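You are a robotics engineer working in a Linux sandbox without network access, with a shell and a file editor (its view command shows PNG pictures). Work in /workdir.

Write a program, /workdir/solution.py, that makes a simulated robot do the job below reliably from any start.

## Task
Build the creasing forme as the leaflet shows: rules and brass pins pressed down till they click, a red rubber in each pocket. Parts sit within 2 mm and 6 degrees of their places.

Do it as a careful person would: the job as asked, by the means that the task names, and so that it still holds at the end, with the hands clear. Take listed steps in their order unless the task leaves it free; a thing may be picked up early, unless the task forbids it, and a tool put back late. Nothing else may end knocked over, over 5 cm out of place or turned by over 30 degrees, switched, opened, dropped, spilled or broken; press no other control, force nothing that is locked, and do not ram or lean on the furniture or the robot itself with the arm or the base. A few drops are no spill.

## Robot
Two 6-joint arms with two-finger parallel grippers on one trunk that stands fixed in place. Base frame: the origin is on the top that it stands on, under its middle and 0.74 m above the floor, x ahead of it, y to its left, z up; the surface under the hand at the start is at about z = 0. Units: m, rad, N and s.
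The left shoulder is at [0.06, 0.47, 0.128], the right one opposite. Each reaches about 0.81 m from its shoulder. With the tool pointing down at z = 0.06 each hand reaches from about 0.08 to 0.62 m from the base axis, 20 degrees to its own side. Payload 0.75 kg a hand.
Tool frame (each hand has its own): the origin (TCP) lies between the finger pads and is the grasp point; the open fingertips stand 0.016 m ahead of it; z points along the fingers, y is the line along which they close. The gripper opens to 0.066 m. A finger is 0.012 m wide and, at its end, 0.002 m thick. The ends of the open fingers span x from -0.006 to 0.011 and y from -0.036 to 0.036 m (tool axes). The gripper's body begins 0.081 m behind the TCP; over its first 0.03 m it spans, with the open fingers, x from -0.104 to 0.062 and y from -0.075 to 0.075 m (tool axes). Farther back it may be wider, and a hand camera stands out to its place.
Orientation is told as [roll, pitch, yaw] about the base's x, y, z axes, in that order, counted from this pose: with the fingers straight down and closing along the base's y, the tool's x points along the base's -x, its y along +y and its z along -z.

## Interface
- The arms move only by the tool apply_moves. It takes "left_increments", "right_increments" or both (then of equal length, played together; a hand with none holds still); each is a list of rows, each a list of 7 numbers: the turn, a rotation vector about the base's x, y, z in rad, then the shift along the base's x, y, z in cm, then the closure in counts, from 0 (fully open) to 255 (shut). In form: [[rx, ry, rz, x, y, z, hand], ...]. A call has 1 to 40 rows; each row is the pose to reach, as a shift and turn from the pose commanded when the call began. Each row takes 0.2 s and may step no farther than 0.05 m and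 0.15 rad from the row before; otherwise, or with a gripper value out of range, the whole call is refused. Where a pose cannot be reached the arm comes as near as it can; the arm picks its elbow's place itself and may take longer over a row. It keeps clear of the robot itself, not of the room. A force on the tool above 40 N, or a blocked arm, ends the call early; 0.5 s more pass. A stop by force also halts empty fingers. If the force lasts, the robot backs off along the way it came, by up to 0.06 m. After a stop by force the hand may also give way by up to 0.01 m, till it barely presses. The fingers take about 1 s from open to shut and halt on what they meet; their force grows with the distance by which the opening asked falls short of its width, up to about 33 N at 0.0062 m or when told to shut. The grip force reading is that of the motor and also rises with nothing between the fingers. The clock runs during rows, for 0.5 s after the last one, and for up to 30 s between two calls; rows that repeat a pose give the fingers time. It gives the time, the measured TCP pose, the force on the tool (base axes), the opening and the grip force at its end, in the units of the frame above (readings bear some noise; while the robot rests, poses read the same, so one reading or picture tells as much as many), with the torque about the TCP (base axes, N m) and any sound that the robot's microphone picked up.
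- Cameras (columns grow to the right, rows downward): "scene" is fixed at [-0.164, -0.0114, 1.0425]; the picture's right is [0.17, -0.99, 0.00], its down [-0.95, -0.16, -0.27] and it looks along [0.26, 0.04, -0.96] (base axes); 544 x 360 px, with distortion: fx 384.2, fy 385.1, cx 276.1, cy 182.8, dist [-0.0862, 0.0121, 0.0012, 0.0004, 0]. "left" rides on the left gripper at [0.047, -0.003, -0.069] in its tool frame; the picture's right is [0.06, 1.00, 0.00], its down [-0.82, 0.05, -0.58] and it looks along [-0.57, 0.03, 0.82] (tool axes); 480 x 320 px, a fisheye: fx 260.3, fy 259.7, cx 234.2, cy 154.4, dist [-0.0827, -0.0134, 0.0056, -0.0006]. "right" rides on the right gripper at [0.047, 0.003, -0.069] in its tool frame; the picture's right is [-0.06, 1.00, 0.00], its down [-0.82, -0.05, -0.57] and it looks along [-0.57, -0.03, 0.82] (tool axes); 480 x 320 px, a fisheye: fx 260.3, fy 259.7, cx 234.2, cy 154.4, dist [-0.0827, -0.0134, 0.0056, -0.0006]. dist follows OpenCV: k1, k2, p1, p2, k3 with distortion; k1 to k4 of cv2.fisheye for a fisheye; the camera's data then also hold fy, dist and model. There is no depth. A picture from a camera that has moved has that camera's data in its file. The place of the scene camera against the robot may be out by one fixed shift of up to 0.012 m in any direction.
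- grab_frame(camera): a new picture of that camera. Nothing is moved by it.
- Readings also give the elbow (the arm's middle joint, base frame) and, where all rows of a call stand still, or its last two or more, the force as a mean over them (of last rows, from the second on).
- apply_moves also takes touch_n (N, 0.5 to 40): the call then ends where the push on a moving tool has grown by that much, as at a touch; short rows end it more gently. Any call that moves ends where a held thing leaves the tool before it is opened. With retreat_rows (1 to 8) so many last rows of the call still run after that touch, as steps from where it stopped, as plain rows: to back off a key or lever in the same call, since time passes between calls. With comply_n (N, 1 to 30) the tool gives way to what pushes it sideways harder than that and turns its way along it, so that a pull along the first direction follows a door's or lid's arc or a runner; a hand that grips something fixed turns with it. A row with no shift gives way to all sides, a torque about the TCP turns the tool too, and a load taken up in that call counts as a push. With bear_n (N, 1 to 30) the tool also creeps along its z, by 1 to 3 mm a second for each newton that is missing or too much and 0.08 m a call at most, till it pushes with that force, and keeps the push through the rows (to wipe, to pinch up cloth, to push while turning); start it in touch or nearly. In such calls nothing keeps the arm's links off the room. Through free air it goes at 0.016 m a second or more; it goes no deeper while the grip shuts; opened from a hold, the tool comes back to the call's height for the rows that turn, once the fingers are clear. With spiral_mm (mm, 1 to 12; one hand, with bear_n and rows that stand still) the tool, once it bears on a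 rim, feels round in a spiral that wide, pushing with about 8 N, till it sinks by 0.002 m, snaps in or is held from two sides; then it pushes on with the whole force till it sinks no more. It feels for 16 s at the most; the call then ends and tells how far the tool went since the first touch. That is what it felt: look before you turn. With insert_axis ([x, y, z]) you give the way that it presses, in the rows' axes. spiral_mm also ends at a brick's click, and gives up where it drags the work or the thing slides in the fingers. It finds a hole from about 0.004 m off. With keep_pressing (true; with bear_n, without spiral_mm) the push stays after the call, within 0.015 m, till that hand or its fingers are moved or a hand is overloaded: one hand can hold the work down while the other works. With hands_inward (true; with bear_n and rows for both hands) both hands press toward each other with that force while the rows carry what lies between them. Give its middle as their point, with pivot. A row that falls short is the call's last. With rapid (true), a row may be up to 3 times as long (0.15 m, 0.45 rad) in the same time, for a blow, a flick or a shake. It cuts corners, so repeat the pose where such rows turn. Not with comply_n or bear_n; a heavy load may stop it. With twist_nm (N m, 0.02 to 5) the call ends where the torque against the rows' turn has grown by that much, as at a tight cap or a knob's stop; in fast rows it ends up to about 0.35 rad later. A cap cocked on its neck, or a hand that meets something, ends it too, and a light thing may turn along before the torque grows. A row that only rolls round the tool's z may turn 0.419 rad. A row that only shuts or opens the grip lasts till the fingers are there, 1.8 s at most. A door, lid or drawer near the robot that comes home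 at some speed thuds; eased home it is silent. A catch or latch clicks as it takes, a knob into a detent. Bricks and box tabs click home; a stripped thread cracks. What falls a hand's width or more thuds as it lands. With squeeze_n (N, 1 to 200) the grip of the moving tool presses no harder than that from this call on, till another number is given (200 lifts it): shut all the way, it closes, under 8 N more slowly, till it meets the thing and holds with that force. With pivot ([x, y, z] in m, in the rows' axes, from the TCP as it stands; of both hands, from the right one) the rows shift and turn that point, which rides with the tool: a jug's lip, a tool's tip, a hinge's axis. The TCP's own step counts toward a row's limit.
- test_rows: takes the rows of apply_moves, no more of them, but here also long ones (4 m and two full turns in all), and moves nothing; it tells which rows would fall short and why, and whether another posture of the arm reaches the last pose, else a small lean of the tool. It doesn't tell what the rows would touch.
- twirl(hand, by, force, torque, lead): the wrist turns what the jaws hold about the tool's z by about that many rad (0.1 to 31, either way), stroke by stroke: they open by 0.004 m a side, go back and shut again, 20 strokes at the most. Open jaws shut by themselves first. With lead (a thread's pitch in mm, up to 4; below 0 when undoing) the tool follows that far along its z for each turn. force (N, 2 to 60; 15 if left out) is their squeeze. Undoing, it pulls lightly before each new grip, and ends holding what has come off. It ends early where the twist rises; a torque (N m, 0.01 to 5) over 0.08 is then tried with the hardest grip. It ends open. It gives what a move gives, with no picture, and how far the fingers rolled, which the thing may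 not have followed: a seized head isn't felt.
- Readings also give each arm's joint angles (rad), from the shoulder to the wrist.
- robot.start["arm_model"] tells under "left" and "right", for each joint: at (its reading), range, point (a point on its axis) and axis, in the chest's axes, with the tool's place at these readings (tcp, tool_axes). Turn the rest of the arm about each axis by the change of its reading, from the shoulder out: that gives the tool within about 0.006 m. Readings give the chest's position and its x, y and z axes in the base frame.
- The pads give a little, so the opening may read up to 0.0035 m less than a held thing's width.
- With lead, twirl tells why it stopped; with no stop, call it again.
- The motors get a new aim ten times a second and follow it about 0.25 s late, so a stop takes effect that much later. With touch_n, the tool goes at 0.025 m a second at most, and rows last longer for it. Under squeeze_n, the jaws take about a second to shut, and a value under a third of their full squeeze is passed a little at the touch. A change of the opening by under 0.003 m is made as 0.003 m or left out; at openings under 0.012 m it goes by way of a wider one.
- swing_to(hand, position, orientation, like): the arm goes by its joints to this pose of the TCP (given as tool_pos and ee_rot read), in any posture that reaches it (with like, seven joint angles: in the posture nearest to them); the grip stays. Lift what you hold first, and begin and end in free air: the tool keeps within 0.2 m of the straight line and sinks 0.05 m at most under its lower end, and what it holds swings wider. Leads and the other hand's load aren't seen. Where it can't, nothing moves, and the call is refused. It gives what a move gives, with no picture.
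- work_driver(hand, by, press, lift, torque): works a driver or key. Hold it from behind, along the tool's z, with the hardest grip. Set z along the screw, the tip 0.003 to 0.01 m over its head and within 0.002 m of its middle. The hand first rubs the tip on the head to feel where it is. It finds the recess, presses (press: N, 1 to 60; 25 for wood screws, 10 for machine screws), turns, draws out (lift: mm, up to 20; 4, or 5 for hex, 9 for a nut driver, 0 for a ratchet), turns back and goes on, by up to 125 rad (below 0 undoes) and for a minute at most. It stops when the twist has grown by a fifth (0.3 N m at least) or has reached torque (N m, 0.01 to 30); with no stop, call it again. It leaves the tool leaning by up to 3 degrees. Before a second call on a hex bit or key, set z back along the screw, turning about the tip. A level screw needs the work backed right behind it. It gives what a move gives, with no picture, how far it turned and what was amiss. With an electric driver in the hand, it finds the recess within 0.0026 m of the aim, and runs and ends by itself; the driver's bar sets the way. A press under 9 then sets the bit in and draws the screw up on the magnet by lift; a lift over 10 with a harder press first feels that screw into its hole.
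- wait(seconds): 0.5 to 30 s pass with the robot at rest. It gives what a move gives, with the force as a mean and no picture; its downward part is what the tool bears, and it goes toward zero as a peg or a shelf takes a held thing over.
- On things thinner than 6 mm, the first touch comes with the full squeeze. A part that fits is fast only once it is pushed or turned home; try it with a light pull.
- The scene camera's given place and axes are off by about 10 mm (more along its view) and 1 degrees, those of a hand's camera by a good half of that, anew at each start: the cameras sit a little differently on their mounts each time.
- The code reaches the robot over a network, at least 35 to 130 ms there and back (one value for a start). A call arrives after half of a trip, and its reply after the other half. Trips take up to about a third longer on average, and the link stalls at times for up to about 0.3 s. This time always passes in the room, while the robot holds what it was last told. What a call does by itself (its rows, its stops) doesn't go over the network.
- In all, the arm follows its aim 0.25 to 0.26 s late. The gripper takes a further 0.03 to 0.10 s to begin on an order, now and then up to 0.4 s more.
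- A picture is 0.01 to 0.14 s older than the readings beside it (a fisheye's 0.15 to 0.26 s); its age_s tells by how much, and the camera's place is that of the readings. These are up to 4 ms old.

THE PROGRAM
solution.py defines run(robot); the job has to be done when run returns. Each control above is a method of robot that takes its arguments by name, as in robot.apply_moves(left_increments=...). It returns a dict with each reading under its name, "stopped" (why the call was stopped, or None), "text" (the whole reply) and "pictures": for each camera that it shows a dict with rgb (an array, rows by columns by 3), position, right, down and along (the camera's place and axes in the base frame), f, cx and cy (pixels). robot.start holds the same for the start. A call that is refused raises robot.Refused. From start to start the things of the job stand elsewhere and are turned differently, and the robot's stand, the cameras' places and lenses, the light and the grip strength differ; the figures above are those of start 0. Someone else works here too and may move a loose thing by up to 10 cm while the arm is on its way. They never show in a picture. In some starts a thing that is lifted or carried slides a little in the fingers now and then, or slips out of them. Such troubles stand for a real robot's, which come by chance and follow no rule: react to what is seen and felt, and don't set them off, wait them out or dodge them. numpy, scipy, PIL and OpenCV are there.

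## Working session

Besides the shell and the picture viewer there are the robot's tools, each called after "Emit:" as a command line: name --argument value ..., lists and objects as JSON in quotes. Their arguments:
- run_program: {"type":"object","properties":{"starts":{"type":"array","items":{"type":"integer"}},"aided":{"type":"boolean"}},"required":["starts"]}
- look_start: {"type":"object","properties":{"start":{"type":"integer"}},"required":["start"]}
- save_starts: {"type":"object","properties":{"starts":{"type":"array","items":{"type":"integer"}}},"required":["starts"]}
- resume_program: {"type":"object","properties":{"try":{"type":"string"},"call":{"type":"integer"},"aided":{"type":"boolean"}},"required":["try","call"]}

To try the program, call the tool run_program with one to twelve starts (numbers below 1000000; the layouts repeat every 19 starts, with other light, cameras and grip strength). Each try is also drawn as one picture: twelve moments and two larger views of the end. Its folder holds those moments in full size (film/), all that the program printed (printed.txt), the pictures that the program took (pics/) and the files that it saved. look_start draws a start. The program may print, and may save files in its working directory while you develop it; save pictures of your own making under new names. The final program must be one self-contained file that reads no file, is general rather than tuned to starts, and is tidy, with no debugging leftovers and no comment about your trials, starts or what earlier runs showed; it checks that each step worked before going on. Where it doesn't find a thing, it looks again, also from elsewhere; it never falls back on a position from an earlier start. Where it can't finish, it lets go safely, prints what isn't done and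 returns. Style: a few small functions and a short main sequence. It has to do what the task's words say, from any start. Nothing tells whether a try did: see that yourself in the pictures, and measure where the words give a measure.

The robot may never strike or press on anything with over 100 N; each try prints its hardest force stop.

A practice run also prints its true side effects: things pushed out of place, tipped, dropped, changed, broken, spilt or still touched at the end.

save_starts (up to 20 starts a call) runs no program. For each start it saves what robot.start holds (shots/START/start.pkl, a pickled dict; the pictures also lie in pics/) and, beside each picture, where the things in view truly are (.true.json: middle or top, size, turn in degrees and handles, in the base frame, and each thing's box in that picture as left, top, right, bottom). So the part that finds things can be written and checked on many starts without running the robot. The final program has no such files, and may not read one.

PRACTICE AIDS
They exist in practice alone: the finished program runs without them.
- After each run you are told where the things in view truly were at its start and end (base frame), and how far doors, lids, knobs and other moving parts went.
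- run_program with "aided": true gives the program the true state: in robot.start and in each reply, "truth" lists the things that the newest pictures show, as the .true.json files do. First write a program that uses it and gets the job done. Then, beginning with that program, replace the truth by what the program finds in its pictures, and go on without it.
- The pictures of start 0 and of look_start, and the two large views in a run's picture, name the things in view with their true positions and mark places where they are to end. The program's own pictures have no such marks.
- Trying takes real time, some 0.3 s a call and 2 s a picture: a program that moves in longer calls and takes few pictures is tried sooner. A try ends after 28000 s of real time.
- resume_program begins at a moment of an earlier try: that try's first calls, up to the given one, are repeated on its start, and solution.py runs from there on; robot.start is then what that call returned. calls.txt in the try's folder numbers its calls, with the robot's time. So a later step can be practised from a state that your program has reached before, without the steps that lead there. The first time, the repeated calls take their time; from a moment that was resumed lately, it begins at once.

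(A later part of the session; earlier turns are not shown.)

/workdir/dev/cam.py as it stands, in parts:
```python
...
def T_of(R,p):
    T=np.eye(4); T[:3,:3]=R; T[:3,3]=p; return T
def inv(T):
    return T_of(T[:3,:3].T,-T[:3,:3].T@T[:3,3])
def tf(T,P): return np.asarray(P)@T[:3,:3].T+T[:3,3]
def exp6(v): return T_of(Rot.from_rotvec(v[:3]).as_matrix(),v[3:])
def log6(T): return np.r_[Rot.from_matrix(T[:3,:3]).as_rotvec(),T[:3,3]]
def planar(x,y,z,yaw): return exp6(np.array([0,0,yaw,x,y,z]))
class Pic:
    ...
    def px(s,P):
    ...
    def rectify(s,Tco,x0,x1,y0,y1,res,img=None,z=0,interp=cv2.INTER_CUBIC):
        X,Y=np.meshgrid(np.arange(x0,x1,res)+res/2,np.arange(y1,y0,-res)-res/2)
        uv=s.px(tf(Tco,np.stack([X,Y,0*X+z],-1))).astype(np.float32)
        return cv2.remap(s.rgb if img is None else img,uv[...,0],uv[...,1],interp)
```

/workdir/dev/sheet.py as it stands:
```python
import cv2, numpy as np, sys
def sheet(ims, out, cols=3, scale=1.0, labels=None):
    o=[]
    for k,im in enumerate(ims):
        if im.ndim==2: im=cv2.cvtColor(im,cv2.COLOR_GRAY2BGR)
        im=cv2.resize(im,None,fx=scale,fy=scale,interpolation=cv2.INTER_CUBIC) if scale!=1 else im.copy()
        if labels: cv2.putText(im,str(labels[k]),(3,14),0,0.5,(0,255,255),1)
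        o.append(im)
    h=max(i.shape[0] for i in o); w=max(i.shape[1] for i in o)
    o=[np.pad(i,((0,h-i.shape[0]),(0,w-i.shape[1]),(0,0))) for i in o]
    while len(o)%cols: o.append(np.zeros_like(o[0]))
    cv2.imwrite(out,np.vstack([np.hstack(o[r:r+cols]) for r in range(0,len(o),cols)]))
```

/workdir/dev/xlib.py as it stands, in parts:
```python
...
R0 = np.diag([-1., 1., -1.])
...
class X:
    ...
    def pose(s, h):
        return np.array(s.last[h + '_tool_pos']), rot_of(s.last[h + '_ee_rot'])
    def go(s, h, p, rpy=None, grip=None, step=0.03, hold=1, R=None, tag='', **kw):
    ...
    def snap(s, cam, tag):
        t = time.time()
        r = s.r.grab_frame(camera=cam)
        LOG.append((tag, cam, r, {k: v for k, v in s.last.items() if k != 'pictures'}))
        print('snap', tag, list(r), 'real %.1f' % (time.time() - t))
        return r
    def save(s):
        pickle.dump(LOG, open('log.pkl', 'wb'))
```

View /workdir/v/a.png

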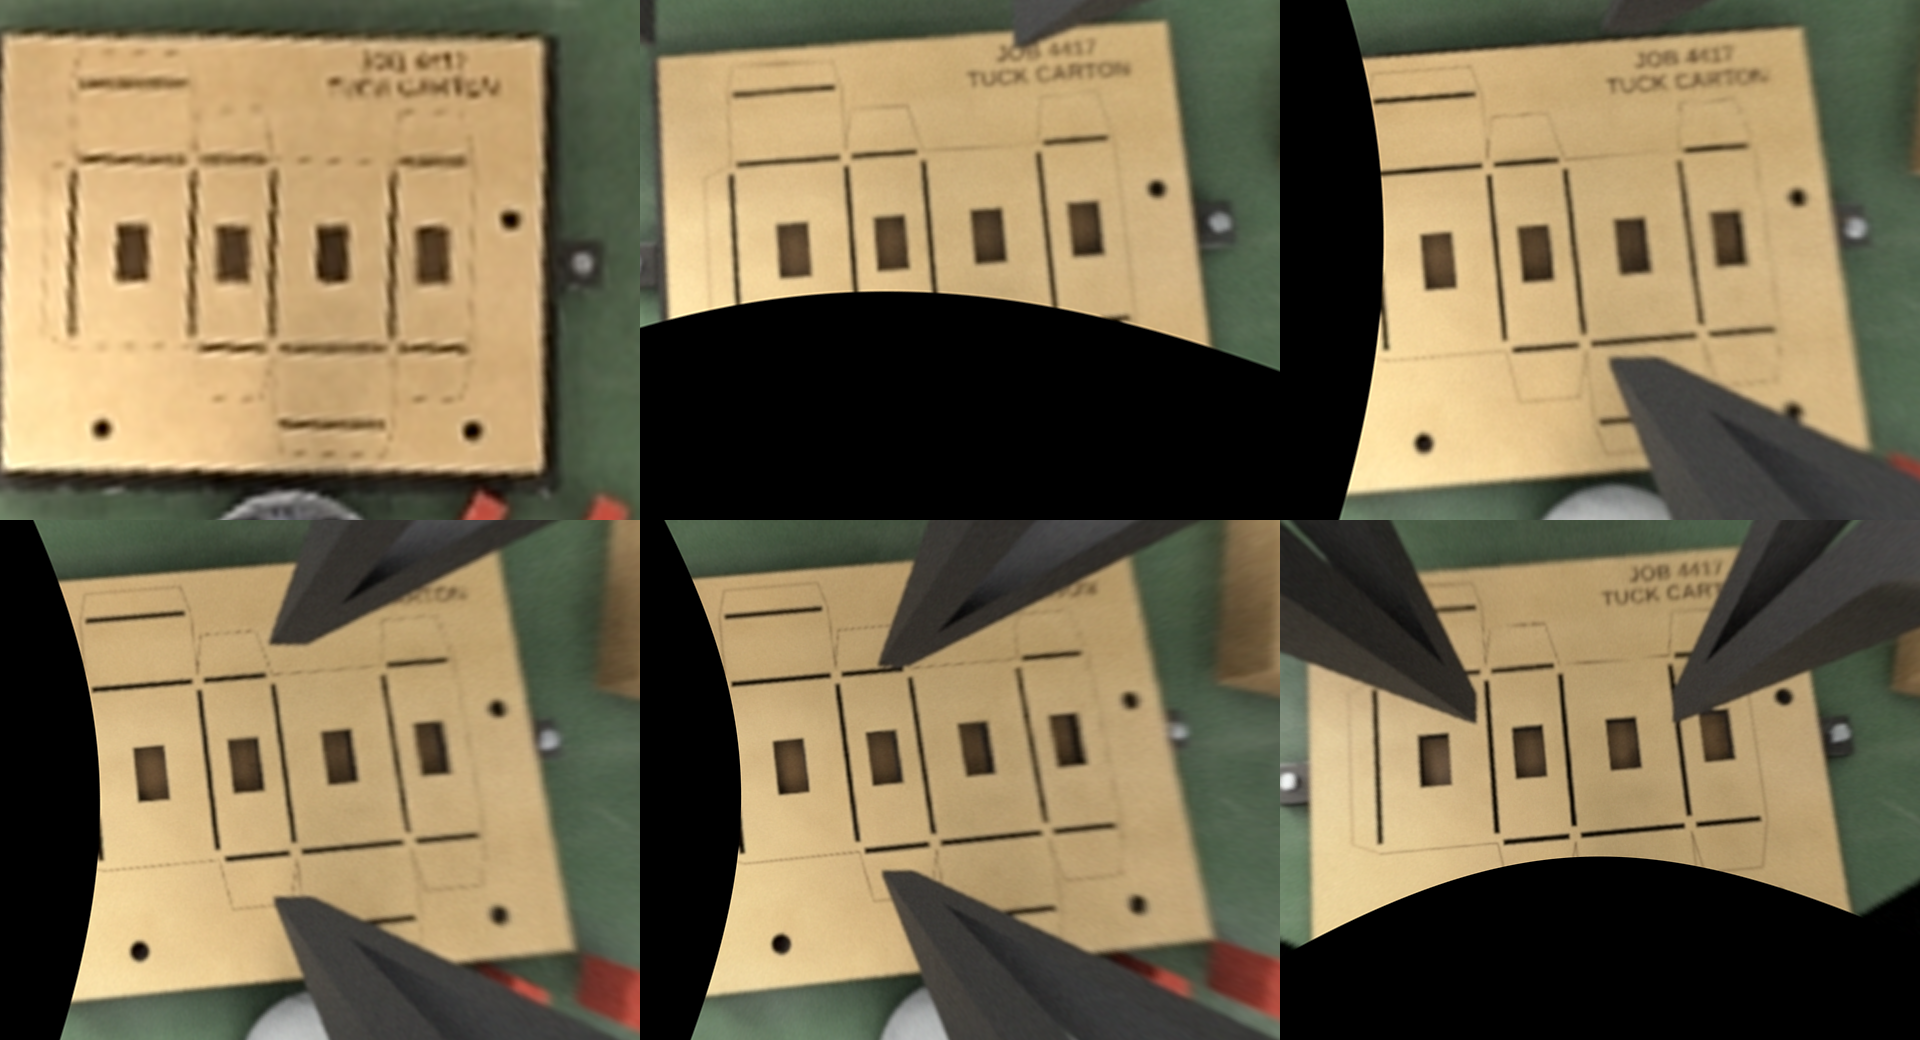

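```bash
cd /workdir; cat > dev/track.py <<'EOF'
from cam import *
from scipy import ndimage as ndi
def rect(x,y,lx,ly,z=0,sign=1,step=0.003,tag=0):
    """points, tangent, normal toward bright"""
    out=[]
    for n,(hl,ht) in (((1,0),(lx,ly)),((-1,0),(lx,ly)),((0,1),(ly,lx)),((0,-1),(ly,lx))):
        n=np.array([*n,0.]); t=np.array([-n[1],n[0],0])
        m=max(1,int((ht-0.002)/step)); s=(np.arange(m)-(m-1)/2)*(ht-0.002)/m
        for a in s: out.append([*(np.array([x,y,z])+n*hl/2+t*a),*(n*sign),tag])
    return np.array(out)
def circ(x,y,r,z=0,tag=0):
    a=np.arange(16)*np.pi/8; n=np.c_[np.cos(a),np.sin(a),0*a]
    return np.c_[np.array([x,y,z])+r*n,n,0*a+tag]
def measure(pic,gray,T,E,rng):
    P=tf(T,E[:,:3]); N=E[:,3:6]@T[:3,:3].T; Tn=np.cross(T[:3,2],N)
    uv=pic.px(P); dt=pic.px(P+1e-4*Tn)-uv; dn=pic.px(P+1e-4*N)-uv
    dt/=np.linalg.norm(dt,axis=1)[:,None]; n=np.c_[-dt[:,1],dt[:,0]]; n*=np.sign((n*dn).sum(1))[:,None]
    s=np.arange(-rng-1,rng+1.01,0.5)
    Q=uv[:,None]+n[:,None]*s[None,:,None]
    prof=sum(ndi.map_coordinates(gray,[(Q+k*dt[:,None])[...,1],(Q+k*dt[:,None])[...,0]],order=1,cval=np.nan) for k in (-1,0,1))/3
    g=prof[:,2:]-prof[:,:-2]; s=s[1:-1]
    ok=np.isfinite(g).all(1); g=np.nan_to_num(g)
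    j=np.argmax(g[:,1:-1]*np.exp(-0.5*(s[1:-1]/rng)**2),1)+1; i=np.arange(len(j))
    for _ in range(2): j=np.clip(j+(g[i,j+1]>g[i,j])-(g[i,j-1]>g[i,j]).astype(int),1,len(s)-2)
    a,b,c=g[i,j-1],g[i,j],g[i,j+1]
    ok&=(b>=a)&(b>=c)&(b>8)
    d=s[j]+0.5*np.clip(0.5*(a-c)/(a-2*b+c-1e-9),-.5,.5)
    return uv+n*d[:,None],n,ok,b
def fit(pic,gray,T,E,rngs=(12,8,5,3,2,2),free=None):
    for rng in rngs:
        q,n,ok,b=measure(pic,gray,T,E,rng)
        if free is not None:
            ok&=ndi.map_coordinates(free,[q[:,1],q[:,0]],order=0)>0
        for it in range(5):
            f=lambda v:((pic.px(tf(T@exp6(v),E[:,:3]))-q)*n).sum(1)
            r=f(np.zeros(6)); J=np.stack([(f(1e-6*e)-r)/1e-6 for e in np.eye(6)],1)
            w=ok/(1+(r/(rng*0.3))**2)**2
            H=J.T@(J*w[:,None])+np.diag([1e2]*3+[1e4]*3)
            T=T@exp6(-np.linalg.solve(H,J.T@(w*r)))
    return T,q,n,ok&(abs(r)<1.5),r
def grayof(pic):
    return cv2.GaussianBlur(pic.rgb[...,0].astype(np.float32),(0,0),0.6)
def draw(pic,T,E,ok=None,scale=2):
    im=cv2.resize(pic.rgb[:,:,::-1],None,fx=scale,fy=scale,interpolation=cv2.INTER_CUBIC)
    for k,u in enumerate(pic.px(tf(T,E[:,:3]))):
        u=(u+.5)*scale-.5
        if abs(u).max()<3000: cv2.circle(im,(int(u[0]*16),int(u[1]*16)),16,(0,255,0) if ok is None or ok[k] else (0,0,255),-1,cv2.LINE_AA,4)
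    return im
EOF
cat > dev/ba1.py <<'EOF'
import sys; sys.path.insert(0,'dev')
from sheet import *; from track import *
import pickle
from scipy.optimize import least_squares
np.set_printoptions(precision=2,suppress=True,linewidth=150)
L=pickle.load(open('runs/003_start0/log.pkl','rb'))
P=[Pic(l[2]['pictures'][l[1]]) for l in L]
feat=[(x,0,4,85) for x in (-100,-40,0,60)]+[(-70,47,55,4),(-70,85,55,4),(30,-47,55,4),(30,-85,55,4)]+[(x,y,35,4) for x in (-20,80) for y in (47,-47)]+[(x,0,17,29) for x in (-70,-20,30,80)]+[(0,0,270,220)]+[(-85,-90,11,11),(100,-90,11,11),(118,18,11,11)]
feat=np.array(feat,float)/1000
def model(feat,ref=feat):
    E=[]
    for k,(f,f0) in enumerate(zip(feat,ref)):
        e=circ(f0[0],f0[1],f0[2]/2,tag=k) if k>16 else rect(*f0,sign=-1 if k==16 else 1,tag=k,step=0.006 if k==16 else .003)
        e[:,:2]=(e[:,:2]-f0[:2])*f[2:]/f0[2:]+f[:2]; E.append(e)
    return np.vstack(E)
E=model(feat)
res=[];ims=[]
for i in range(6,14):
    p=P[i]; g=grayof(p); best=None
    free=cv2.erode((cv2.morphologyEx(((p.rgb[...,0].astype(int)-p.rgb[...,2])>30).astype(np.uint8),cv2.MORPH_CLOSE,np.ones((25,25)))),np.ones((1,1)))
    for dx in (-.01,0,.01):
      for dy in (-.02,-.01,0,.01):
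        F=planar(0.16+dx,dy,0.015,-np.pi/2+0.09)
        o=fit(p,g,inv(p.T)@F,E)
        if best is None or o[3].sum()>best[3].sum(): best=o
    T,q,n,ok,r=best; res.append(best)
    v=log6(inv(planar(0,0,0,-np.pi/2))@p.T@T); print(i,ok.sum(),np.degrees(v[:3]),(p.T@T)[:3,3]*1000,r[ok].std())
    ims.append(draw(p,T,E,ok,1))
sheet(ims,'v/a.png',4)
for rep in range(2):
    def f(v):
        ft=feat+v[:feat.size].reshape(feat.shape)/1000; E=model(ft); out=[]
        for k,(T,q,n,ok,r) in enumerate(res):
            out.append(((P[6+k].px(tf(T@exp6(v[feat.size+6*k:][:6]/1000),E[ok,:3]))-q[ok])*n[ok]).sum(1))
        d=v[:feat.size].reshape(feat.shape)
        return np.r_[np.concatenate(out),0.02*v[:feat.size],30*d[:4,0],30*d[12:16,1]]
    s=least_squares(f,np.zeros(feat.size+48),loss='soft_l1',f_scale=.3,max_nfev=15)
    ft=feat+s.x[:feat.size].reshape(feat.shape)/1000; E=model(ft)
    res=[fit(P[6+k],grayof(P[6+k]),o[0]@exp6(s.x[feat.size+6*k:][:6]/1000),E,(4,2,2)) for k,o in enumerate(res)]
print(ft*1000); print([round(o[4][o[3]].std(),2) for o in res])
pickle.dump([o[0] for o in res],open('dev/f_T.pkl','wb'))
EOF
python3 dev/ba1.py
```

```text
6 517 [-6.24  0.01  4.15] [170.84  14.3   14.74] 0.4344626030864292
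7 614 [-4.9   0.    4.27] [163.64   9.38  12.71] 0.4672947760838388
8 532 [-4.49  0.5   5.13] [169.2   12.17   9.47] 0.5091804068185062
9 518 [-4.36  0.63  5.53] [173.49  11.89   9.91] 0.5554546777219893
10 453 [-4.16  0.64  6.24] [187.85  16.78  11.86] 0.5955219918273822
11 422 [-4.94  0.82  5.47] [179.8   15.96  12.03] 0.5499956231060477
12 136 [-4.06  0.39  5.79] [175.9    9.96  16.76] 0.41346615410323834
13 293 [-5.01  0.3   5.46] [178.83   9.91  16.82] 0.5628702283405502
[[-100.     -0.02    2.57   83.98]
 [ -40.      0.05    2.49   83.96]
 [   0.      0.06    2.61   83.93]
 [  60.     -0.01    3.16   84.07]
 [ -70.01   47.12   53.89    2.59]
 [ -70.03   85.3    53.95    2.92]
 [  29.86  -47.02   53.62    2.59]
 [  29.76  -84.95   53.93    2.84]
 [ -20.01   47.1    33.8     2.67]
 [ -20.03  -47.05   33.67    2.5 ]
 [  80.03   47.1    33.61    2.98]
 [  79.81  -47.     33.49    2.81]
 [ -69.97   -0.     16.24   28.24]
 [ -20.01    0.     16.17   28.19]
 [  29.96   -0.     16.09   28.12]
 [  79.89    0.     15.89   27.97]
 [   0.04    0.18  270.69  217.44]
 [ -84.82  -88.2     8.84    8.97]
 [  99.69  -87.94    7.95    8.51]
 [ 118.98   17.97    8.19    8.55]]
[np.float64(0.2), np.float64(0.2), np.float64(0.17), np.float64(0.17), np.float64(0.18), np.float64(0.24), np.float64(0.16), np.float64(0.26)]
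```

View /workdir/v/a.png

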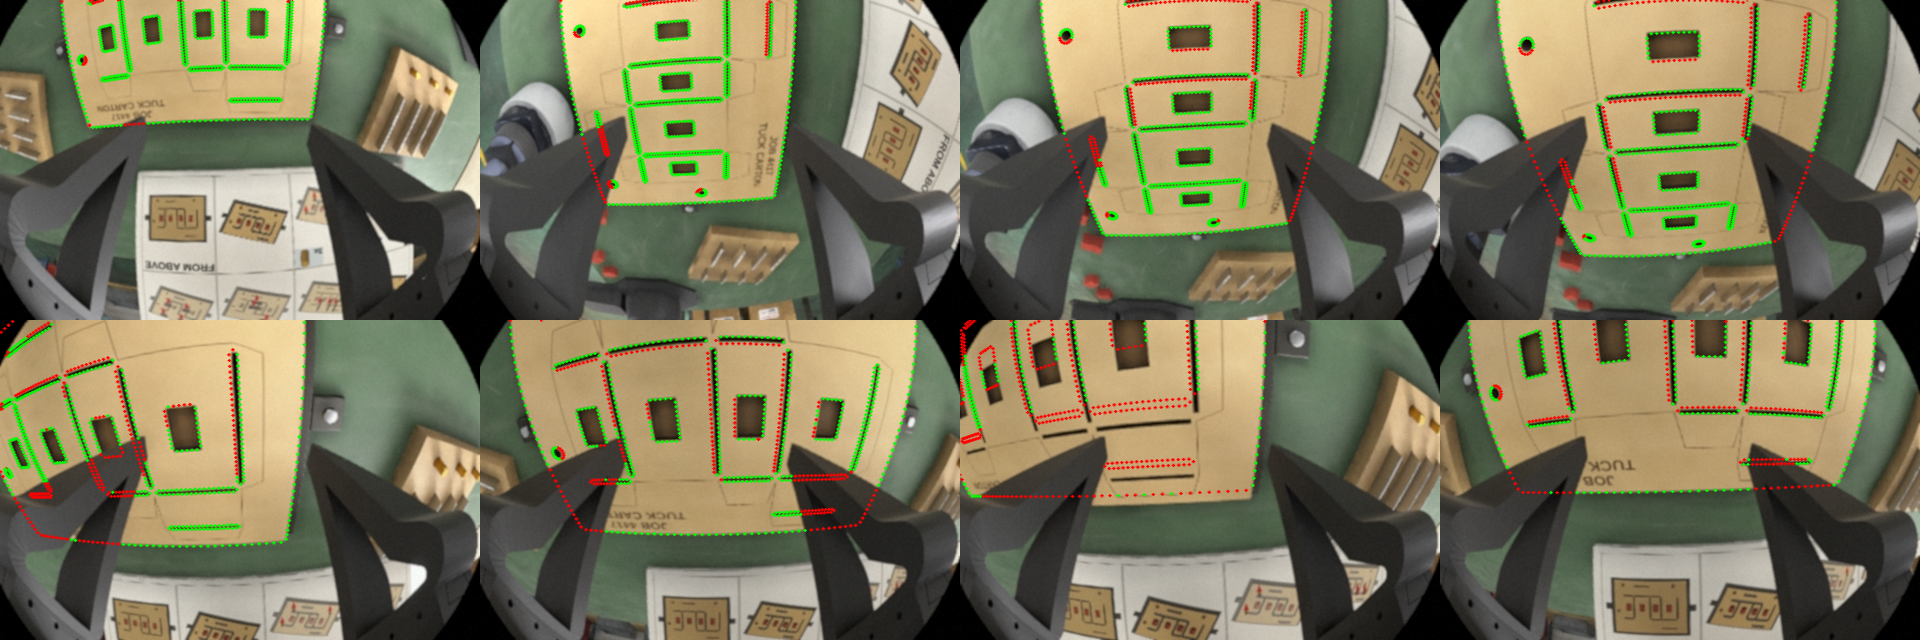

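```bash
cd /workdir; sed -i 's/return cv2.GaussianBlur(pic.rgb\[...,0\].astype(np.float32),(0,0),0.6)/return cv2.GaussianBlur(255*(pic.rgb[...,0].astype(np.float32)\/255)**2.2,(0,0),0.6)/' dev/track.py
sed -i 's/,4,85)/,3,84.5)/; s/55,4)/54.5,3)/g; s/35,4)/34.5,3)/; s/270,220/270,216/; s/-90,11,11/-88,10,10/g; s/118,18,11,11/119,18,10,10/' dev/ba1.py; python3 dev/ba1.py
python3 -c "
import sys; sys.path.insert(0,'dev')
from sheet import *; from track import *
import pickle
np.set_printoptions(precision=0,suppress=True,linewidth=200)
L=pickle.load(open('runs/003_start0/log.pkl','rb')); P=[Pic(l[2]['pictures'][l[1]]) for l in L]; Ts=pickle.load(open('dev/f_T.pkl','rb'))
p=P[11];T=Ts[5]; lin=(p.rgb.astype(np.float32)/255)**2.2
for x in (-.04,0):
    r=p.rectify(T,x-.005,x+.005,-.03,.0,0.0001,lin)[...,0].mean(0); b=(r[:10].mean()+r[-10:].mean())/2; print('width',(1-r/b).sum()*.1/(1-r.min()/b), r.min()/b); print(r[::3]*255)
ims=[P[9].rectify(Ts[3],-.1,-.06,-.108,-.068,0.0001),P[9].rectify(Ts[3],-.09,-.05,-.02,.02,0.0001),P[11].rectify(Ts[5],-.05,-.01,-.06,-.02,0.0001),P[11].rectify(Ts[5],-.04,.0,-.02,.02,0.0001)]
sheet([i[:,:,::-1] for i in ims],'v/a.png',4)
"
```

```text
6 519 [-4.85  0.01  4.2 ] [170.52  13.87  14.09] 0.21828714451179043
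7 632 [-4.73  0.69  4.37] [163.99  10.42  14.79] 0.22098916576461133
8 627 [-4.56  0.99  5.11] [169.16  13.55  11.45] 0.2067101047044649
9 623 [-4.42  1.02  5.5 ] [173.38  13.4   11.59] 0.19612121497030577
10 545 [-4.14  0.22  6.03] [188.6   17.16  11.56] 0.2097096471438289
11 547 [-4.4   0.43  5.31] [179.13  16.67  12.32] 0.20741123553448448
12 212 [-4.22 -0.24  5.79] [179.09  10.65  16.15] 0.22106501926326752
13 410 [-4.53 -0.12  5.25] [179.24  10.81  16.77] 0.18744724311367422
[[-100.     -0.07    3.3    84.31]
 [ -40.     -0.02    3.29   84.41]
 [  -0.      0.05    3.34   84.47]
 [  60.      0.02    3.69   84.39]
 [ -69.93   46.97   54.37    3.34]
 [ -69.94   85.01   54.29    3.49]
 [  29.96  -46.96   54.45    3.32]
 [  30.02  -84.86   54.35    3.37]
 [ -20.     46.99   34.44    3.37]
 [ -19.98  -46.99   34.37    3.29]
 [  79.99   47.05   34.16    3.61]
 [  79.93  -46.96   34.28    3.43]
 [ -69.97   -0.     16.84   28.87]
 [ -19.99    0.     16.84   28.91]
 [  30.01   -0.     16.87   28.87]
 [  80.      0.     16.85   28.81]
 [  -0.12    0.08  269.76  215.76]
 [ -84.75  -87.86    9.87   10.05]
 [  99.97  -87.89    9.96    9.68]
 [ 118.98   18.06   10.07    9.69]]
[np.float64(0.15), np.float64(0.17), np.float64(0.14), np.float64(0.16), np.float64(0.15), np.float64(0.17), np.float64(0.16), np.float64(0.17)]
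width 3.1615877 0.0013056082
[154. 154. 154. 154. 155. 155. 156. 154. 148. 134. 111.  82.  53.  29.  13.   4.   1.   0.   3.  12.  28.  52.  82. 111. 134. 148. 154. 156. 156. 155. 154. 154. 154. 154.]
width 3.1869514 -0.0007876253
[134. 134. 133. 133. 133. 133. 134. 133. 127. 115.  95.  69.  42.  21.   8.   2.   0.   0.   2.   8.  20.  40.  66.  92. 112. 124. 128. 128. 126. 125. 125. 125. 125. 125.]
```

View /workdir/v/a.png

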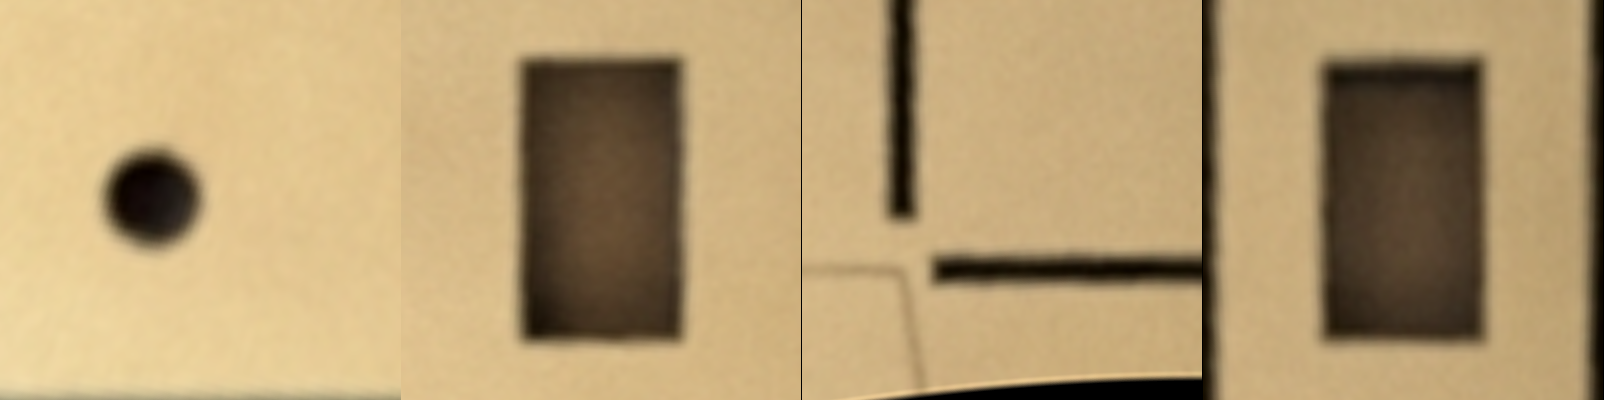

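```bash
cd /workdir; cat dev/xlib.py > solution.py; cat >> solution.py <<'EOF'
def run(robot):
    x = X(robot)
    x.go('right', [0.25, -0.3, 0.25], [0, 0, 0])
    print(robot.test_rows(left_increments=[[0,0,0,0,-40,0,0]])['text'])
    p = np.array([0.17, 0.04, 0.07])
    x.go('left', p + [0, 0, .1], [0, 0, 0]); x.go('left', p); x.snap('left', 'a')
    def rows(rs, tag, **kw):
        x.last = robot.apply_moves(left_increments=[[float(v) for v in r] + [0] for r in rs], **kw)
        q, Q = x.pose('left')
        print(tag, np.round((q - p) * 1000, 1), np.round(np.degrees(Rot.from_matrix(Q @ R0.T).as_rotvec()), 2), x.last['left_ft_force'], x.last['left_torque'], x.last['left_joint angles'], x.last['clock'])
        x.snap('left', tag)
    rows([[0]*6]*5, 'rest')
    rows([[0]*6]*15, 'rest')
    for ax in range(3):
        for sg, n in ((1, 6), (-1, 10), (1, 4)):
            for k in range(n):
                r = [0]*6; r[3 + ax] = 0.15 * sg
                rows([r], 'ax%d%+d' % (ax, sg))
    for sg, n in ((1, 4), (-1, 8), (1, 4)):
        for k in range(n):
            rows([[0, 0, sg * 0.005, 0, 0, 0]], 'yaw%+d' % sg)
    x.save()
EOF
sed -i "s/        print('snap', tag, list(r).*//" solution.py dev/xlib.py
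```

```text
(no output)
```

Emit:
run_program --starts '[0]'

```text
start 0: the program ran to its end; ended at 73 s after 161 calls; force stops 0; side effects: none; picture: runs/004_start0/film.png
truly, at the start (base frame, m): ejection rubber middle [0.04, -0.094, 0.009], turned -118.0 degrees; ejection rubber middle [0.039, -0.155, 0.009], turned -115.0 degrees; ejection rubber middle [-0.01, -0.278, 0.009], turned -51.0 degrees; ejection rubber middle [-0.005, -0.334, 0.009], turned -84.0 degrees; long creasing rule middle [0.297, 0.363, 0.022], turned -99.0 degrees; long creasing rule middle [0.292, 0.327, 0.022], turned -99.0 degrees; long creasing rule middle [0.286, 0.291, 0.022], turned -99.0 degrees; long creasing rule middle [0.281, 0.256, 0.022], turned -99.0 degrees; medium creasing rule middle [0.209, -0.238, 0.022], turned -108.0 degrees; medium creasing rule middle [0.243, -0.25, 0.022], turned -108.0 degrees; medium creasing rule middle [0.277, -0.261, 0.022], turned -108.0 degrees; medium creasing rule middle [0.312, -0.272, 0.022], turned -108.0 degrees; short creasing rule middle [0.186, -0.309, 0.022], turned -108.0 degrees; short creasing rule middle [0.22, -0.32, 0.022], turned -108.0 degrees; short creasing rule middle [0.254, -0.331, 0.022], turned -108.0 degrees; short creasing rule middle [0.289, -0.342, 0.022], turned -108.0 degrees
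truly, at the end (base frame, m): ejection rubber middle [0.04, -0.094, 0.009], turned -118.0 degrees; ejection rubber middle [0.039, -0.155, 0.009], turned -115.0 degrees; ejection rubber middle [-0.01, -0.278, 0.009], turned -51.0 degrees; ejection rubber middle [-0.005, -0.334, 0.009], turned -84.0 degrees; long creasing rule middle [0.297, 0.363, 0.022], turned -99.0 degrees; long creasing rule middle [0.292, 0.327, 0.022], turned -99.0 degrees; long creasing rule middle [0.286, 0.291, 0.022], turned -99.0 degrees; long creasing rule middle [0.281, 0.256, 0.022], turned -99.0 degrees; medium creasing rule middle [0.209, -0.238, 0.022], turned -108.0 degrees; medium creasing rule middle [0.243, -0.25, 0.022], turned -108.0 degrees; medium creasing rule middle [0.277, -0.261, 0.022], turned -108.0 degrees; medium creasing rule middle [0.312, -0.272, 0.022], turned -108.0 degrees; short creasing rule middle [0.186, -0.309, 0.022], turned -108.0 degrees; short creasing rule middle [0.22, -0.32, 0.022], turned -108.0 degrees; short creasing rule middle [0.254, -0.331, 0.022], turned -108.0 degrees; short creasing rule middle [0.289, -0.342, 0.022], turned -108.0 degrees
0.06] [0.9, -2.8, 0.3] [-0.26, -0.06, 0.03] [1.326, 0.377, 0.0, 1.6, -0.012, 1.161, 1.332] 58.1
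ax2+1 [-1.   2.8 -3.3] [ 0.23 -0.63  0.12] [-0.2, -1.8, -1.7] [-0.26, -0.07, -0.01] [1.326, 0.377, 0.0, 1.6, -0.012, 1.166, 1.332] 59.0
ax2+1 [-1.1  3.5 -3.4] [ 0.52 -0.63  0.12] [-1.1, 4.9, -3.6] [-0.29, -0.05, -0.04] [1.326, 0.377, 0.0, 1.6, -0.012, 1.169, 1.332] 59.8
yaw+1 [-1.1  3.4 -3.2] [ 0.52 -0.63  0.12] [0.1, 2.6, -1.6] [-0.21, -0.04, 0.02] [1.326, 0.377, 0.0, 1.6, -0.012, 1.169, 1.332] 60.6
yaw+1 [-1.3  3.4 -3.2] [ 0.52 -0.51  0.29] [0.9, -2.8, -1.3] [-0.06, -0.1, -0.03] [1.326, 0.377, 0.0, 1.6, -0.01, 1.171, 1.335] 61.4
yaw+1 [-1.3  3.4 -3.2] [ 0.52 -0.51  0.29] [0.4, -1.8, -1.1] [-0.08, -0.1, -0.09] [1.326, 0.377, 0.0, 1.6, -0.01, 1.171, 1.335] 62.2
yaw+1 [-0.6  3.6 -3.1] [ 0.52 -0.68  0.81] [0.3, -2.5, -0.3] [-0.06, -0.04, -0.01] [1.326, 0.377, 0.0, 1.6, -0.016, 1.171, 1.346] 63.0
yaw-1 [-1.   3.5 -3.1] [ 0.52 -0.63  0.98] [0.7, -2.0, -0.7] [-0.07, -0.09, -0.05] [1.326, 0.377, 0.0, 1.6, -0.012, 1.171, 1.347] 63.8
yaw-1 [-1.3  3.5 -3.1] [ 0.52 -0.51  0.63] [-0.5, -2.4, -0.2] [-0.03, -0.09, 0.03] [1.326, 0.377, 0.0, 1.6, -0.01, 1.171, 1.34] 64.6
yaw-1 [-1.2  3.5 -3.1] [ 0.52 -0.51  0.52] [0.4, -2.2, -0.8] [-0.04, -0.1, 0.01] [1.326, 0.377, 0.0, 1.6, -0.01, 1.171, 1.339] 65.4
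yaw-1 [-1.3  3.5 -3.1] [ 0.52 -0.52  0.  ] [-0.3, -2.3, -0.4] [-0.09, -0.1, -0.02] [1.326, 0.377, 0.0, 1.6, -0.01, 1.171, 1.33] 66.2
yaw-1 [-1.3  3.5 -3. ] [ 0.4  -0.52  0.  ] [-0.3, -2.1, -0.1] [-0.07, -0.11, -0.01] [1.325, 0.375, 0.0, 1.6, -0.01, 1.171, 1.33] 66.9
yaw-1 [-0.4  3.9 -2.8] [ 0.51 -0.75 -0.11] [-0.8, 3.2, -2.2] [-0.21, 0.03, 0.07] [1.325, 0.375, 0.0, 1.6, -0.014, 1.171, 1.328] 67.7
yaw-1 [-0.6  3.7 -2.7] [ 0.51 -0.69 -0.51] [-0.2, 4.7, -2.1] [-0.2, -0.1, -0.01] [1.326, 0.375, 0.0, 1.6, -0.014, 1.171, 1.321] 68.5
yaw-1 [-0.8  3.6 -2.7] [ 0.51 -0.58 -0.8 ] [0.2, -2.4, -1.1] [-0.04, -0.13, -0.01] [1.325, 0.375, 0.0, 1.6, -0.012, 1.171, 1.316] 69.3
yaw+1 [-0.8  3.7 -2.7] [ 0.51 -0.58 -0.8 ] [0.6, -3.3, -0.4] [-0.05, -0.11, 0.0] [1.325, 0.375, 0.0, 1.6, -0.012, 1.171, 1.314] 70.1
yaw+1 [-0.8  3.7 -2.6] [ 0.51 -0.58 -0.8 ] [1.0, -2.1, -0.3] [-0.02, -0.1, -0.01] [1.325, 0.375, 0.0, 1.6, -0.012, 1.171, 1.314] 70.9
yaw+1 [-1.1  3.5 -2.6] [ 0.4  -0.52 -0.46] [0.8, -3.4, 0.2] [0.1, -0.04, -0.05] [1.325, 0.375, 0.0, 1.6, -0.01, 1.171, 1.319] 71.7
yaw+1 [-1.   3.5 -2.6] [ 0.4  -0.52 -0.46] [0.4, -2.1, -2.1] [-0.09, -0.1, -0.04] [1.325, 0.375, 0.0, 1.6, -0.01, 1.171, 1.319] 72.7
```

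```bash
cd /workdir; head -12 runs/004_start0/printed.txt | cut -c1-300; cat >> dev/track.py <<'EOF'
def forme_model():
    E=[rect(x,0,.0034,.0845,tag=k) for k,x in enumerate((-.1,-.04,0,.06))]
    E+=[rect(x,y,.0545,.0034,tag=4+k) for k,(x,y) in enumerate(((-.07,.047),(-.07,.085),(.03,-.047),(.03,-.085)))]
    E+=[rect(x,y,.0345,.0034,tag=8+k) for k,(x,y) in enumerate(((-.02,.047),(-.02,-.047),(.08,.047),(.08,-.047)))]
    E+=[rect(x,0,.0169,.0289,tag=12+k) for k,x in enumerate((-.07,-.02,.03,.08))]
    E+=[circ(x,y,.005,tag=16+k) for k,(x,y) in enumerate(((-.085,-.088),(.1,-.088),(.119,.018)))]
    return np.vstack(E+[rect(0,0,.2698,.2158,sign=-1,tag=19,step=.005)])
R0 = np.diag([-1., 1., -1.])
def tool(r,h): return T_of(Rot.from_euler('xyz', r[h+'_ee_rot']).as_matrix() @ R0, r[h+'_tool_pos'])
EOF
cat > dev/an2.py <<'EOF'
import sys; sys.path.insert(0,'dev')
from sheet import *; from track import *
import pickle
np.set_printoptions(precision=2,suppress=True,linewidth=200)
L=pickle.load(open(sys.argv[1]+'/log.pkl','rb')); E=forme_model()
F=planar(0,0,0,-np.pi/2)@exp6(np.r_[np.radians([-4.3,.3,5.6]),0,0,0]); F[:3,3]=[.183,.017,.012]
X=None
for k,l in enumerate(L):
    p=Pic(l[2]['pictures'][l[1]]); T,q,n,ok,r=fit(p,grayof(p),inv(p.T)@F,E); F=p.T@T
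    Tt=tool(l[3],'left')
    if X is None: X=inv(p.T)@Tt; A=F.copy(); T0=Tt
    tr=A@inv(T)@X
    rd=p.T@X
    if k<63: print(l[0],ok.sum(),'read',(rd[:3,3]-T0[:3,3])*1000,np.degrees(log6(rd@inv(T0))[:3]),'true',(tr[:3,3]-T0[:3,3])*1000,np.degrees(log6(tr@inv(T0))[:3]),l[3]['left_ft_force'])
EOF
python3 dev/an2.py runs/004_start0
```

```text
 right cmd [ 0.25 -0.3   0.25] err mm [2.9 2.6 5.7] deg [0.29 0.12 0.23] F [7.2, 8.4, 5.1] stop None pics [] clock 2.5 real 1.8
left hand would fall short: row 1 (row 1: the arm is stretched; short by 0.246 m and 0.0 rad; no clear posture reaches the last pose from here)
 left cmd [0.17 0.04 0.17] err mm [-1.1  3.8  3.2] deg [ 0.12 -0.52  0.12] F [-2.0, 11.3, -1.7] stop None pics [] clock 5.1 real 1.9
 left cmd [0.17 0.04 0.07] err mm [0.1 1.2 7.7] deg [-0.69 -0.8   0.11] F [-0.2, -1.2, 5.1] stop None pics [] clock 6.7 real 1.5
rest [0.  1.5 7. ] [-0.57 -0.69  0.11] [0.6, -1.0, 5.2] [0.25, 0.15, -0.01] [1.325, 0.36, 0.0, 1.592, -0.01, 1.178, 1.328] 8.4
rest [-0.1  1.9  6. ] [-0.51 -0.69  0.11] [0.3, -1.0, 4.7] [0.25, 0.12, -0.02] [1.325, 0.36, 0.0, 1.593, -0.01, 1.178, 1.328] 12.0
ax0+1 [0.1 2.  5.7] [-0.4  -0.69  0.11] [-1.7, 3.5, 3.8] [0.21, 0.13, 0.06] [1.325, 0.361, 0.0, 1.593, -0.01, 1.176, 1.328] 12.8
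ax0+1 [1.3 2.4 5.3] [-0.4  -0.69  0.17] [-2.3, 3.1, 3.7] [0.25, 0.17, 0.07] [1.321, 0.361, 0.0, 1.593, -0.01, 1.176, 1.328] 13.6
ax0+1 [2.4 2.6 5.2] [-0.4  -0.69  0.17] [-1.6, 4.3, 2.8] [0.06, 0.09, 0.02] [1.318, 0.361, 0.0, 1.593, -0.01, 1.176, 1.325] 14.4
ax0+1 [3.4 3.  4.6] [-0.29 -0.69  0.17] [-2.6, 9.9, 0.1] [-0.07, 0.04, 0.03] [1.316, 0.363, 0.0, 1.593, -0.01, 1.176, 1.323] 15.2
ax0+1 [5.9 3.4 4. ] [-0.29 -0.69  0.17] [-2.8, 9.3, 1.1] [-0.06, 0.04, 0.04] [1.311, 0.365, 0.0, 1.593, -0.01, 1.176, 1.318] 15.9
ax0+1 [7.1 3.5 3.8] [-0.17 -0.69  0.17] [-3.5, 13.5, -1.2] [-0.19, -0.01, 0.05] [1.307, 0.367, 0.0, 1.592, -0.01, 1.176, 1.314] 16.7
a 561 read [ 0.  0. -0.] [-0.  0. -0.] true [-0. -0. -0.] [-0. -0.  0.] [-0.2, -1.2, 5.1]
rest 561 read [-0.11  0.27 -0.51] [ 0.07  0.01 -0.01] true [-0.16  0.21 -0.53] [ 0.08  0.02 -0.03] [0.6, -1.0, 5.2]
rest 563 read [-0.55  0.71 -1.73] [ 0.19  0.04 -0.02] true [-0.5   0.66 -1.55] [ 0.21  0.05 -0.05] [0.3, -1.0, 4.7]
ax0+1 563 read [-0.25  0.87 -2.03] [0.22 0.05 0.01] true [-0.55  0.79 -1.77] [ 0.22  0.06 -0.07] [-1.7, 3.5, 3.8]
ax0+1 562 read [ 1.15  1.3  -2.12] [0.26 0.04 0.11] true [ 0.55  1.2  -2.15] [0.27 0.07 0.05] [-2.3, 3.1, 3.7]
ax0+1 562 read [ 2.24  1.72 -2.43] [0.26 0.05 0.14] true [ 1.69  1.6  -2.37] [0.31 0.06 0.07] [-1.6, 4.3, 2.8]
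ax0+1 561 read [ 3.42  1.86 -3.04] [0.37 0.07 0.14] true [ 3.11  2.18 -3.26] [0.41 0.1  0.08] [-2.6, 9.9, 0.1]
ax0+1 562 read [ 5.61  2.48 -3.35] [0.38 0.07 0.15] true [ 4.27  2.58 -3.65] [0.44 0.08 0.08] [-2.8, 9.3, 1.1]
ax0+1 558 read [ 7.    2.32 -4.05] [0.45 0.08 0.11] true [ 6.03  3.02 -4.16] [0.51 0.1  0.06] [-3.5, 13.5, -1.2]
ax0-1 552 read [ 7.11  2.31 -4.04] [0.44 0.08 0.11] true [ 6.65  2.89 -4.5 ] [0.52 0.1  0.08] [-1.5, 6.1, 1.1]
ax0-1 557 read [ 6.51  2.05 -4.15] [0.45 0.08 0.03] true [ 6.18  2.69 -4.51] [0.51 0.09 0.01] [-0.9, 6.6, 0.9]
ax0-1 562 read [ 4.8   1.56 -4.05] [0.45 0.08 0.04] true [ 4.76  2.12 -4.48] [ 0.51  0.11 -0.01] [1.3, 0.1, 3.1]
ax0-1 562 read [ 2.88  1.37 -4.36] [0.47 0.1  0.02] true [ 3.03  1.58 -4.49] [0.5  0.11 0.01] [0.6, 0.3, 2.0]
ax0-1 558 read [ 1.82  1.21 -4.43] [0.49 0.07 0.04] true [ 1.87  1.24 -4.49] [ 0.5   0.11 -0.03] [0.3, 0.5, 2.4]
ax0-1 559 read [-0.14  1.29 -4.87] [0.58 0.12 0.01] true [-0.18  0.92 -4.77] [ 0.56  0.14 -0.03] [1.4, -4.8, 3.5]
ax0-1 558 read [-1.75  1.59 -5.88] [0.67 0.13 0.01] true [-1.4   0.89 -5.26] [ 0.59  0.15 -0.03] [2.2, -5.4, 4.2]
ax0-1 557 read [-3.16  1.42 -6.08] [ 0.7   0.13 -0.  ] true [-3.47  0.96 -6.01] [ 0.66  0.19 -0.06] [2.2, -4.1, 2.8]
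ax0-1 556 read [-4.65  1.27 -6.47] [0.71 0.12 0.03] true [-4.4   0.75 -6.07] [ 0.67  0.2  -0.05] [1.9, -2.5, 2.2]
ax0-1 551 read [-5.97  1.   -6.69] [0.73 0.15 0.04] true [-5.54  0.49 -6.1 ] [ 0.67  0.2  -0.07] [1.9, -3.4, 1.9]
ax0+1 546 read [-6.17  1.01 -6.79] [0.75 0.15 0.03] true [-6.7   0.21 -6.16] [ 0.69  0.21 -0.06] [1.0, -2.6, 1.8]
ax0+1 550 read [-4.68  1.3  -6.59] [0.76 0.15 0.13] true [-5.91  0.53 -6.29] [0.71 0.21 0.  ] [-0.3, -2.3, 1.6]
ax0+1 554 read [-4.18  1.51 -6.59] [0.77 0.15 0.12] true [-4.84  0.97 -6.45] [ 0.72  0.22 -0.  ] [-1.3, 3.6, 0.2]
ax0+1 558 read [-2.27  2.09 -6.68] [0.76 0.14 0.11] true [-3.24  1.48 -6.59] [ 0.74  0.2  -0.01] [-1.4, 3.4, 0.4]
ax1+1 555 read [-1.81  2.73 -7.5 ] [0.88 0.17 0.11] true [-2.43  1.78 -6.71] [0.76 0.19 0.  ] [1.7, -6.4, 2.5]
ax1+1 556 read [-1.68  4.09 -8.94] [1.11 0.23 0.09] true [-2.82  3.27 -8.21] [ 0.99  0.27 -0.02] [1.4, -8.3, 1.7]
ax1+1 546 read [ -1.93   5.52 -10.26] [1.3  0.27 0.11] true [-2.94  5.11 -9.93] [ 1.27  0.36 -0.05] [1.9, -10.2, 1.1]
ax1+1 541 read [ -1.57   7.13 -11.78] [1.48 0.31 0.11] true [ -2.99   6.47 -11.43] [ 1.45  0.41 -0.05] [2.1, -11.1, 1.3]
ax1+1 535 read [ -2.05   8.83 -13.83] [1.65 0.38 0.1 ] true [ -3.58   8.05 -13.38] [ 1.62  0.48 -0.09] [2.3, -12.1, -0.2]
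ax1+1 530 read [ -1.93  10.94 -16.06] [1.91 0.44 0.11] true [ -3.92  10.02 -15.48] [ 1.88  0.55 -0.11] [2.3, -14.3, -0.2]
ax1-1 530 read [ -1.92  10.93 -15.96] [1.9  0.44 0.11] true [ -3.94  10.36 -15.68] [ 1.9   0.56 -0.13] [0.7, -3.2, -4.0]
ax1-1 532 read [ -1.9   10.77 -15.65] [1.85 0.42 0.11] true [ -3.87  10.25 -15.5 ] [ 1.86  0.55 -0.13] [-1.2, 4.4, -5.3]
ax1-1 534 read [ -1.7    8.95 -13.49] [1.58 0.33 0.1 ] true [ -3.3    8.82 -13.96] [ 1.62  0.46 -0.09] [-1.6, 5.4, -4.2]
ax1-1 540 read [ -1.11   6.55 -11.15] [1.25 0.26 0.09] true [ -2.44   6.73 -11.57] [ 1.31  0.37 -0.06] [-2.2, 7.7, -3.2]
ax1-1 549 read [-0.65  5.37 -9.62] [1.09 0.21 0.1 ] true [-1.82  5.3  -9.67] [ 1.1   0.31 -0.05] [-0.7, 9.1, -2.9]
ax1-1 557 read [-0.39  3.8  -7.49] [0.87 0.16 0.1 ] true [-1.24  3.7  -7.76] [ 0.88  0.22 -0.01] [-3.1, 11.2, -1.9]
ax1-1 558 read [-0.8   1.59 -5.54] [ 0.59  0.08 -0.01] true [-1.28  1.79 -5.82] [ 0.62  0.14 -0.1 ] [-3.6, 12.8, -2.2]
ax1-1 557 read [-0.22 -0.55 -4.1 ] [ 0.4   0.02 -0.02] true [-0.57 -0.2  -4.24] [ 0.42  0.09 -0.07] [-2.2, 12.9, -0.4]
ax1-1 553 read [-0.65 -2.12 -4.82] [0.4  0.04 0.  ] true [-0.55 -1.66 -4.59] [ 0.4   0.05 -0.04] [-2.7, 13.7, -1.2]
ax1-1 554 read [-0.33 -3.32 -4.7 ] [ 0.42  0.03 -0.02] true [-0.44 -3.07 -4.57] [ 0.42  0.06 -0.04] [-2.6, 13.2, -1.1]
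ax1+1 553 read [-0.33 -3.42 -4.7 ] [ 0.42  0.03 -0.02] true [-0.36 -3.44 -4.71] [ 0.41  0.05 -0.06] [-0.5, 2.5, 2.5]
ax1+1 553 read [-0.33 -3.3  -4.81] [ 0.44  0.03 -0.02] true [-0.4  -3.41 -4.79] [ 0.43  0.05 -0.05] [1.5, -3.9, 3.7]
ax1+1 555 read [-0.87 -0.74 -7.18] [ 0.91  0.14 -0.01] true [-1.23 -1.22 -6.88] [ 0.84  0.19 -0.09] [1.6, -7.5, 3.4]
ax1+1 553 read [-1.57  1.52 -9.83] [ 1.21  0.23 -0.  ] true [-1.79  0.14 -8.45] [ 1.04  0.26 -0.12] [2.1, -8.9, 0.6]
ax2+1 551 read [-1.57  1.63 -9.83] [ 1.21  0.23 -0.  ] true [-2.2   1.24 -9.71] [ 1.2   0.3  -0.13] [-1.5, -1.1, -1.3]
ax2+1 552 read [-1.63  1.95 -9.76] [ 1.32  0.28 -0.  ] true [-2.29  1.64 -9.62] [ 1.31  0.32 -0.12] [0.0, 0.6, -1.7]
ax2+1 549 read [-1.68  2.85 -9.38] [1.57 0.32 0.  ] true [-2.42  2.3  -9.52] [ 1.51  0.39 -0.13] [0.2, -0.2, -3.6]
ax2+1 546 read [-1.78  3.23 -9.38] [ 1.73  0.33 -0.  ] true [-2.55  2.96 -9.27] [ 1.7   0.46 -0.11] [-1.1, 1.7, -5.4]
ax2+1 551 read [-1.92  3.57 -9.19] [1.84 0.35 0.  ] true [-2.61  3.29 -9.02] [ 1.81  0.47 -0.11] [0.4, -0.8, -5.3]
ax2+1 548 read [-1.98  4.14 -8.53] [ 1.99  0.41 -0.01] true [-2.68  3.78 -8.61] [ 1.98  0.5  -0.1 ] [-0.9, 2.2, -4.5]
ax2-1 554 read [-1.56  3.45 -7.62] [1.9  0.39 0.02] true [-2.34  3.08 -7.42] [ 1.88  0.47 -0.08] [0.5, -0.9, -3.9]
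ax2-1 554 read [-1.43  3.12 -7.4 ] [1.78 0.36 0.02] true [-2.21  2.78 -7.24] [ 1.79  0.44 -0.07] [0.3, -1.8, -1.6]
ax2-1 555 read [-1.33  1.68 -7.16] [1.42 0.28 0.02] true [-1.91  1.8  -7.16] [ 1.5   0.38 -0.07] [2.1, -5.6, 0.6]
ax2-1 558 read [-1.1   1.45 -7.24] [1.29 0.25 0.03] true [-1.7   1.13 -7.23] [ 1.25  0.3  -0.08] [2.2, -7.3, 1.3]
ax2-1 555 read [-1.24  1.59 -8.51] [ 1.19  0.21 -0.  ] true [-1.91  1.24 -8.35] [ 1.18  0.29 -0.09] [1.7, -9.2, 2.1]
ax2-1 554 read [-1.15  1.94 -9.32] [1.13 0.21 0.01] true [-2.05  1.43 -9.11] [ 1.13  0.28 -0.1 ] [1.7, -8.9, 1.4]
ax2-1 553 read [-1.09  1.34 -9.49] [0.96 0.16 0.  ] true [-1.99  1.24 -9.3 ] [ 1.04  0.25 -0.11] [0.3, -4.2, 3.1]
ax2-1 552 read [ -1.05   1.01 -10.07] [0.85 0.13 0.01] true [-1.88  0.79 -9.72] [ 0.84  0.2  -0.12] [1.6, -6.8, 4.1]
ax2-1 550 read [ -0.93   0.62 -10.46] [0.68 0.11 0.01] true [ -1.84   0.51 -10.28] [ 0.68  0.16 -0.11] [2.1, -5.3, 2.7]
ax2-1 549 read [ -0.86   0.12 -10.62] [0.52 0.06 0.01] true [ -1.67  -0.07 -10.5 ] [ 0.5   0.11 -0.1 ] [0.3, -4.0, 4.5]
ax2+1 549 read [ -0.88   0.35 -10.83] [0.55 0.06 0.01] true [ -1.67   0.1  -10.74] [ 0.53  0.12 -0.12] [0.5, -5.1, 3.2]
ax2+1 549 read [ -0.88   0.5  -10.93] [0.58 0.07 0.01] true [ -1.73   0.24 -10.89] [ 0.57  0.13 -0.13] [0.9, -2.8, 0.3]
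ax2+1 549 read [ -1.26   1.54 -11.08] [0.88 0.14 0.01] true [ -1.93   0.96 -10.95] [ 0.76  0.19 -0.13] [-0.2, -1.8, -1.7]
ax2+1 547 read [ -1.43   2.45 -11.01] [1.13 0.2  0.01] true [ -2.26   2.06 -10.9 ] [ 1.08  0.27 -0.12] [-1.1, 4.9, -3.6]
```

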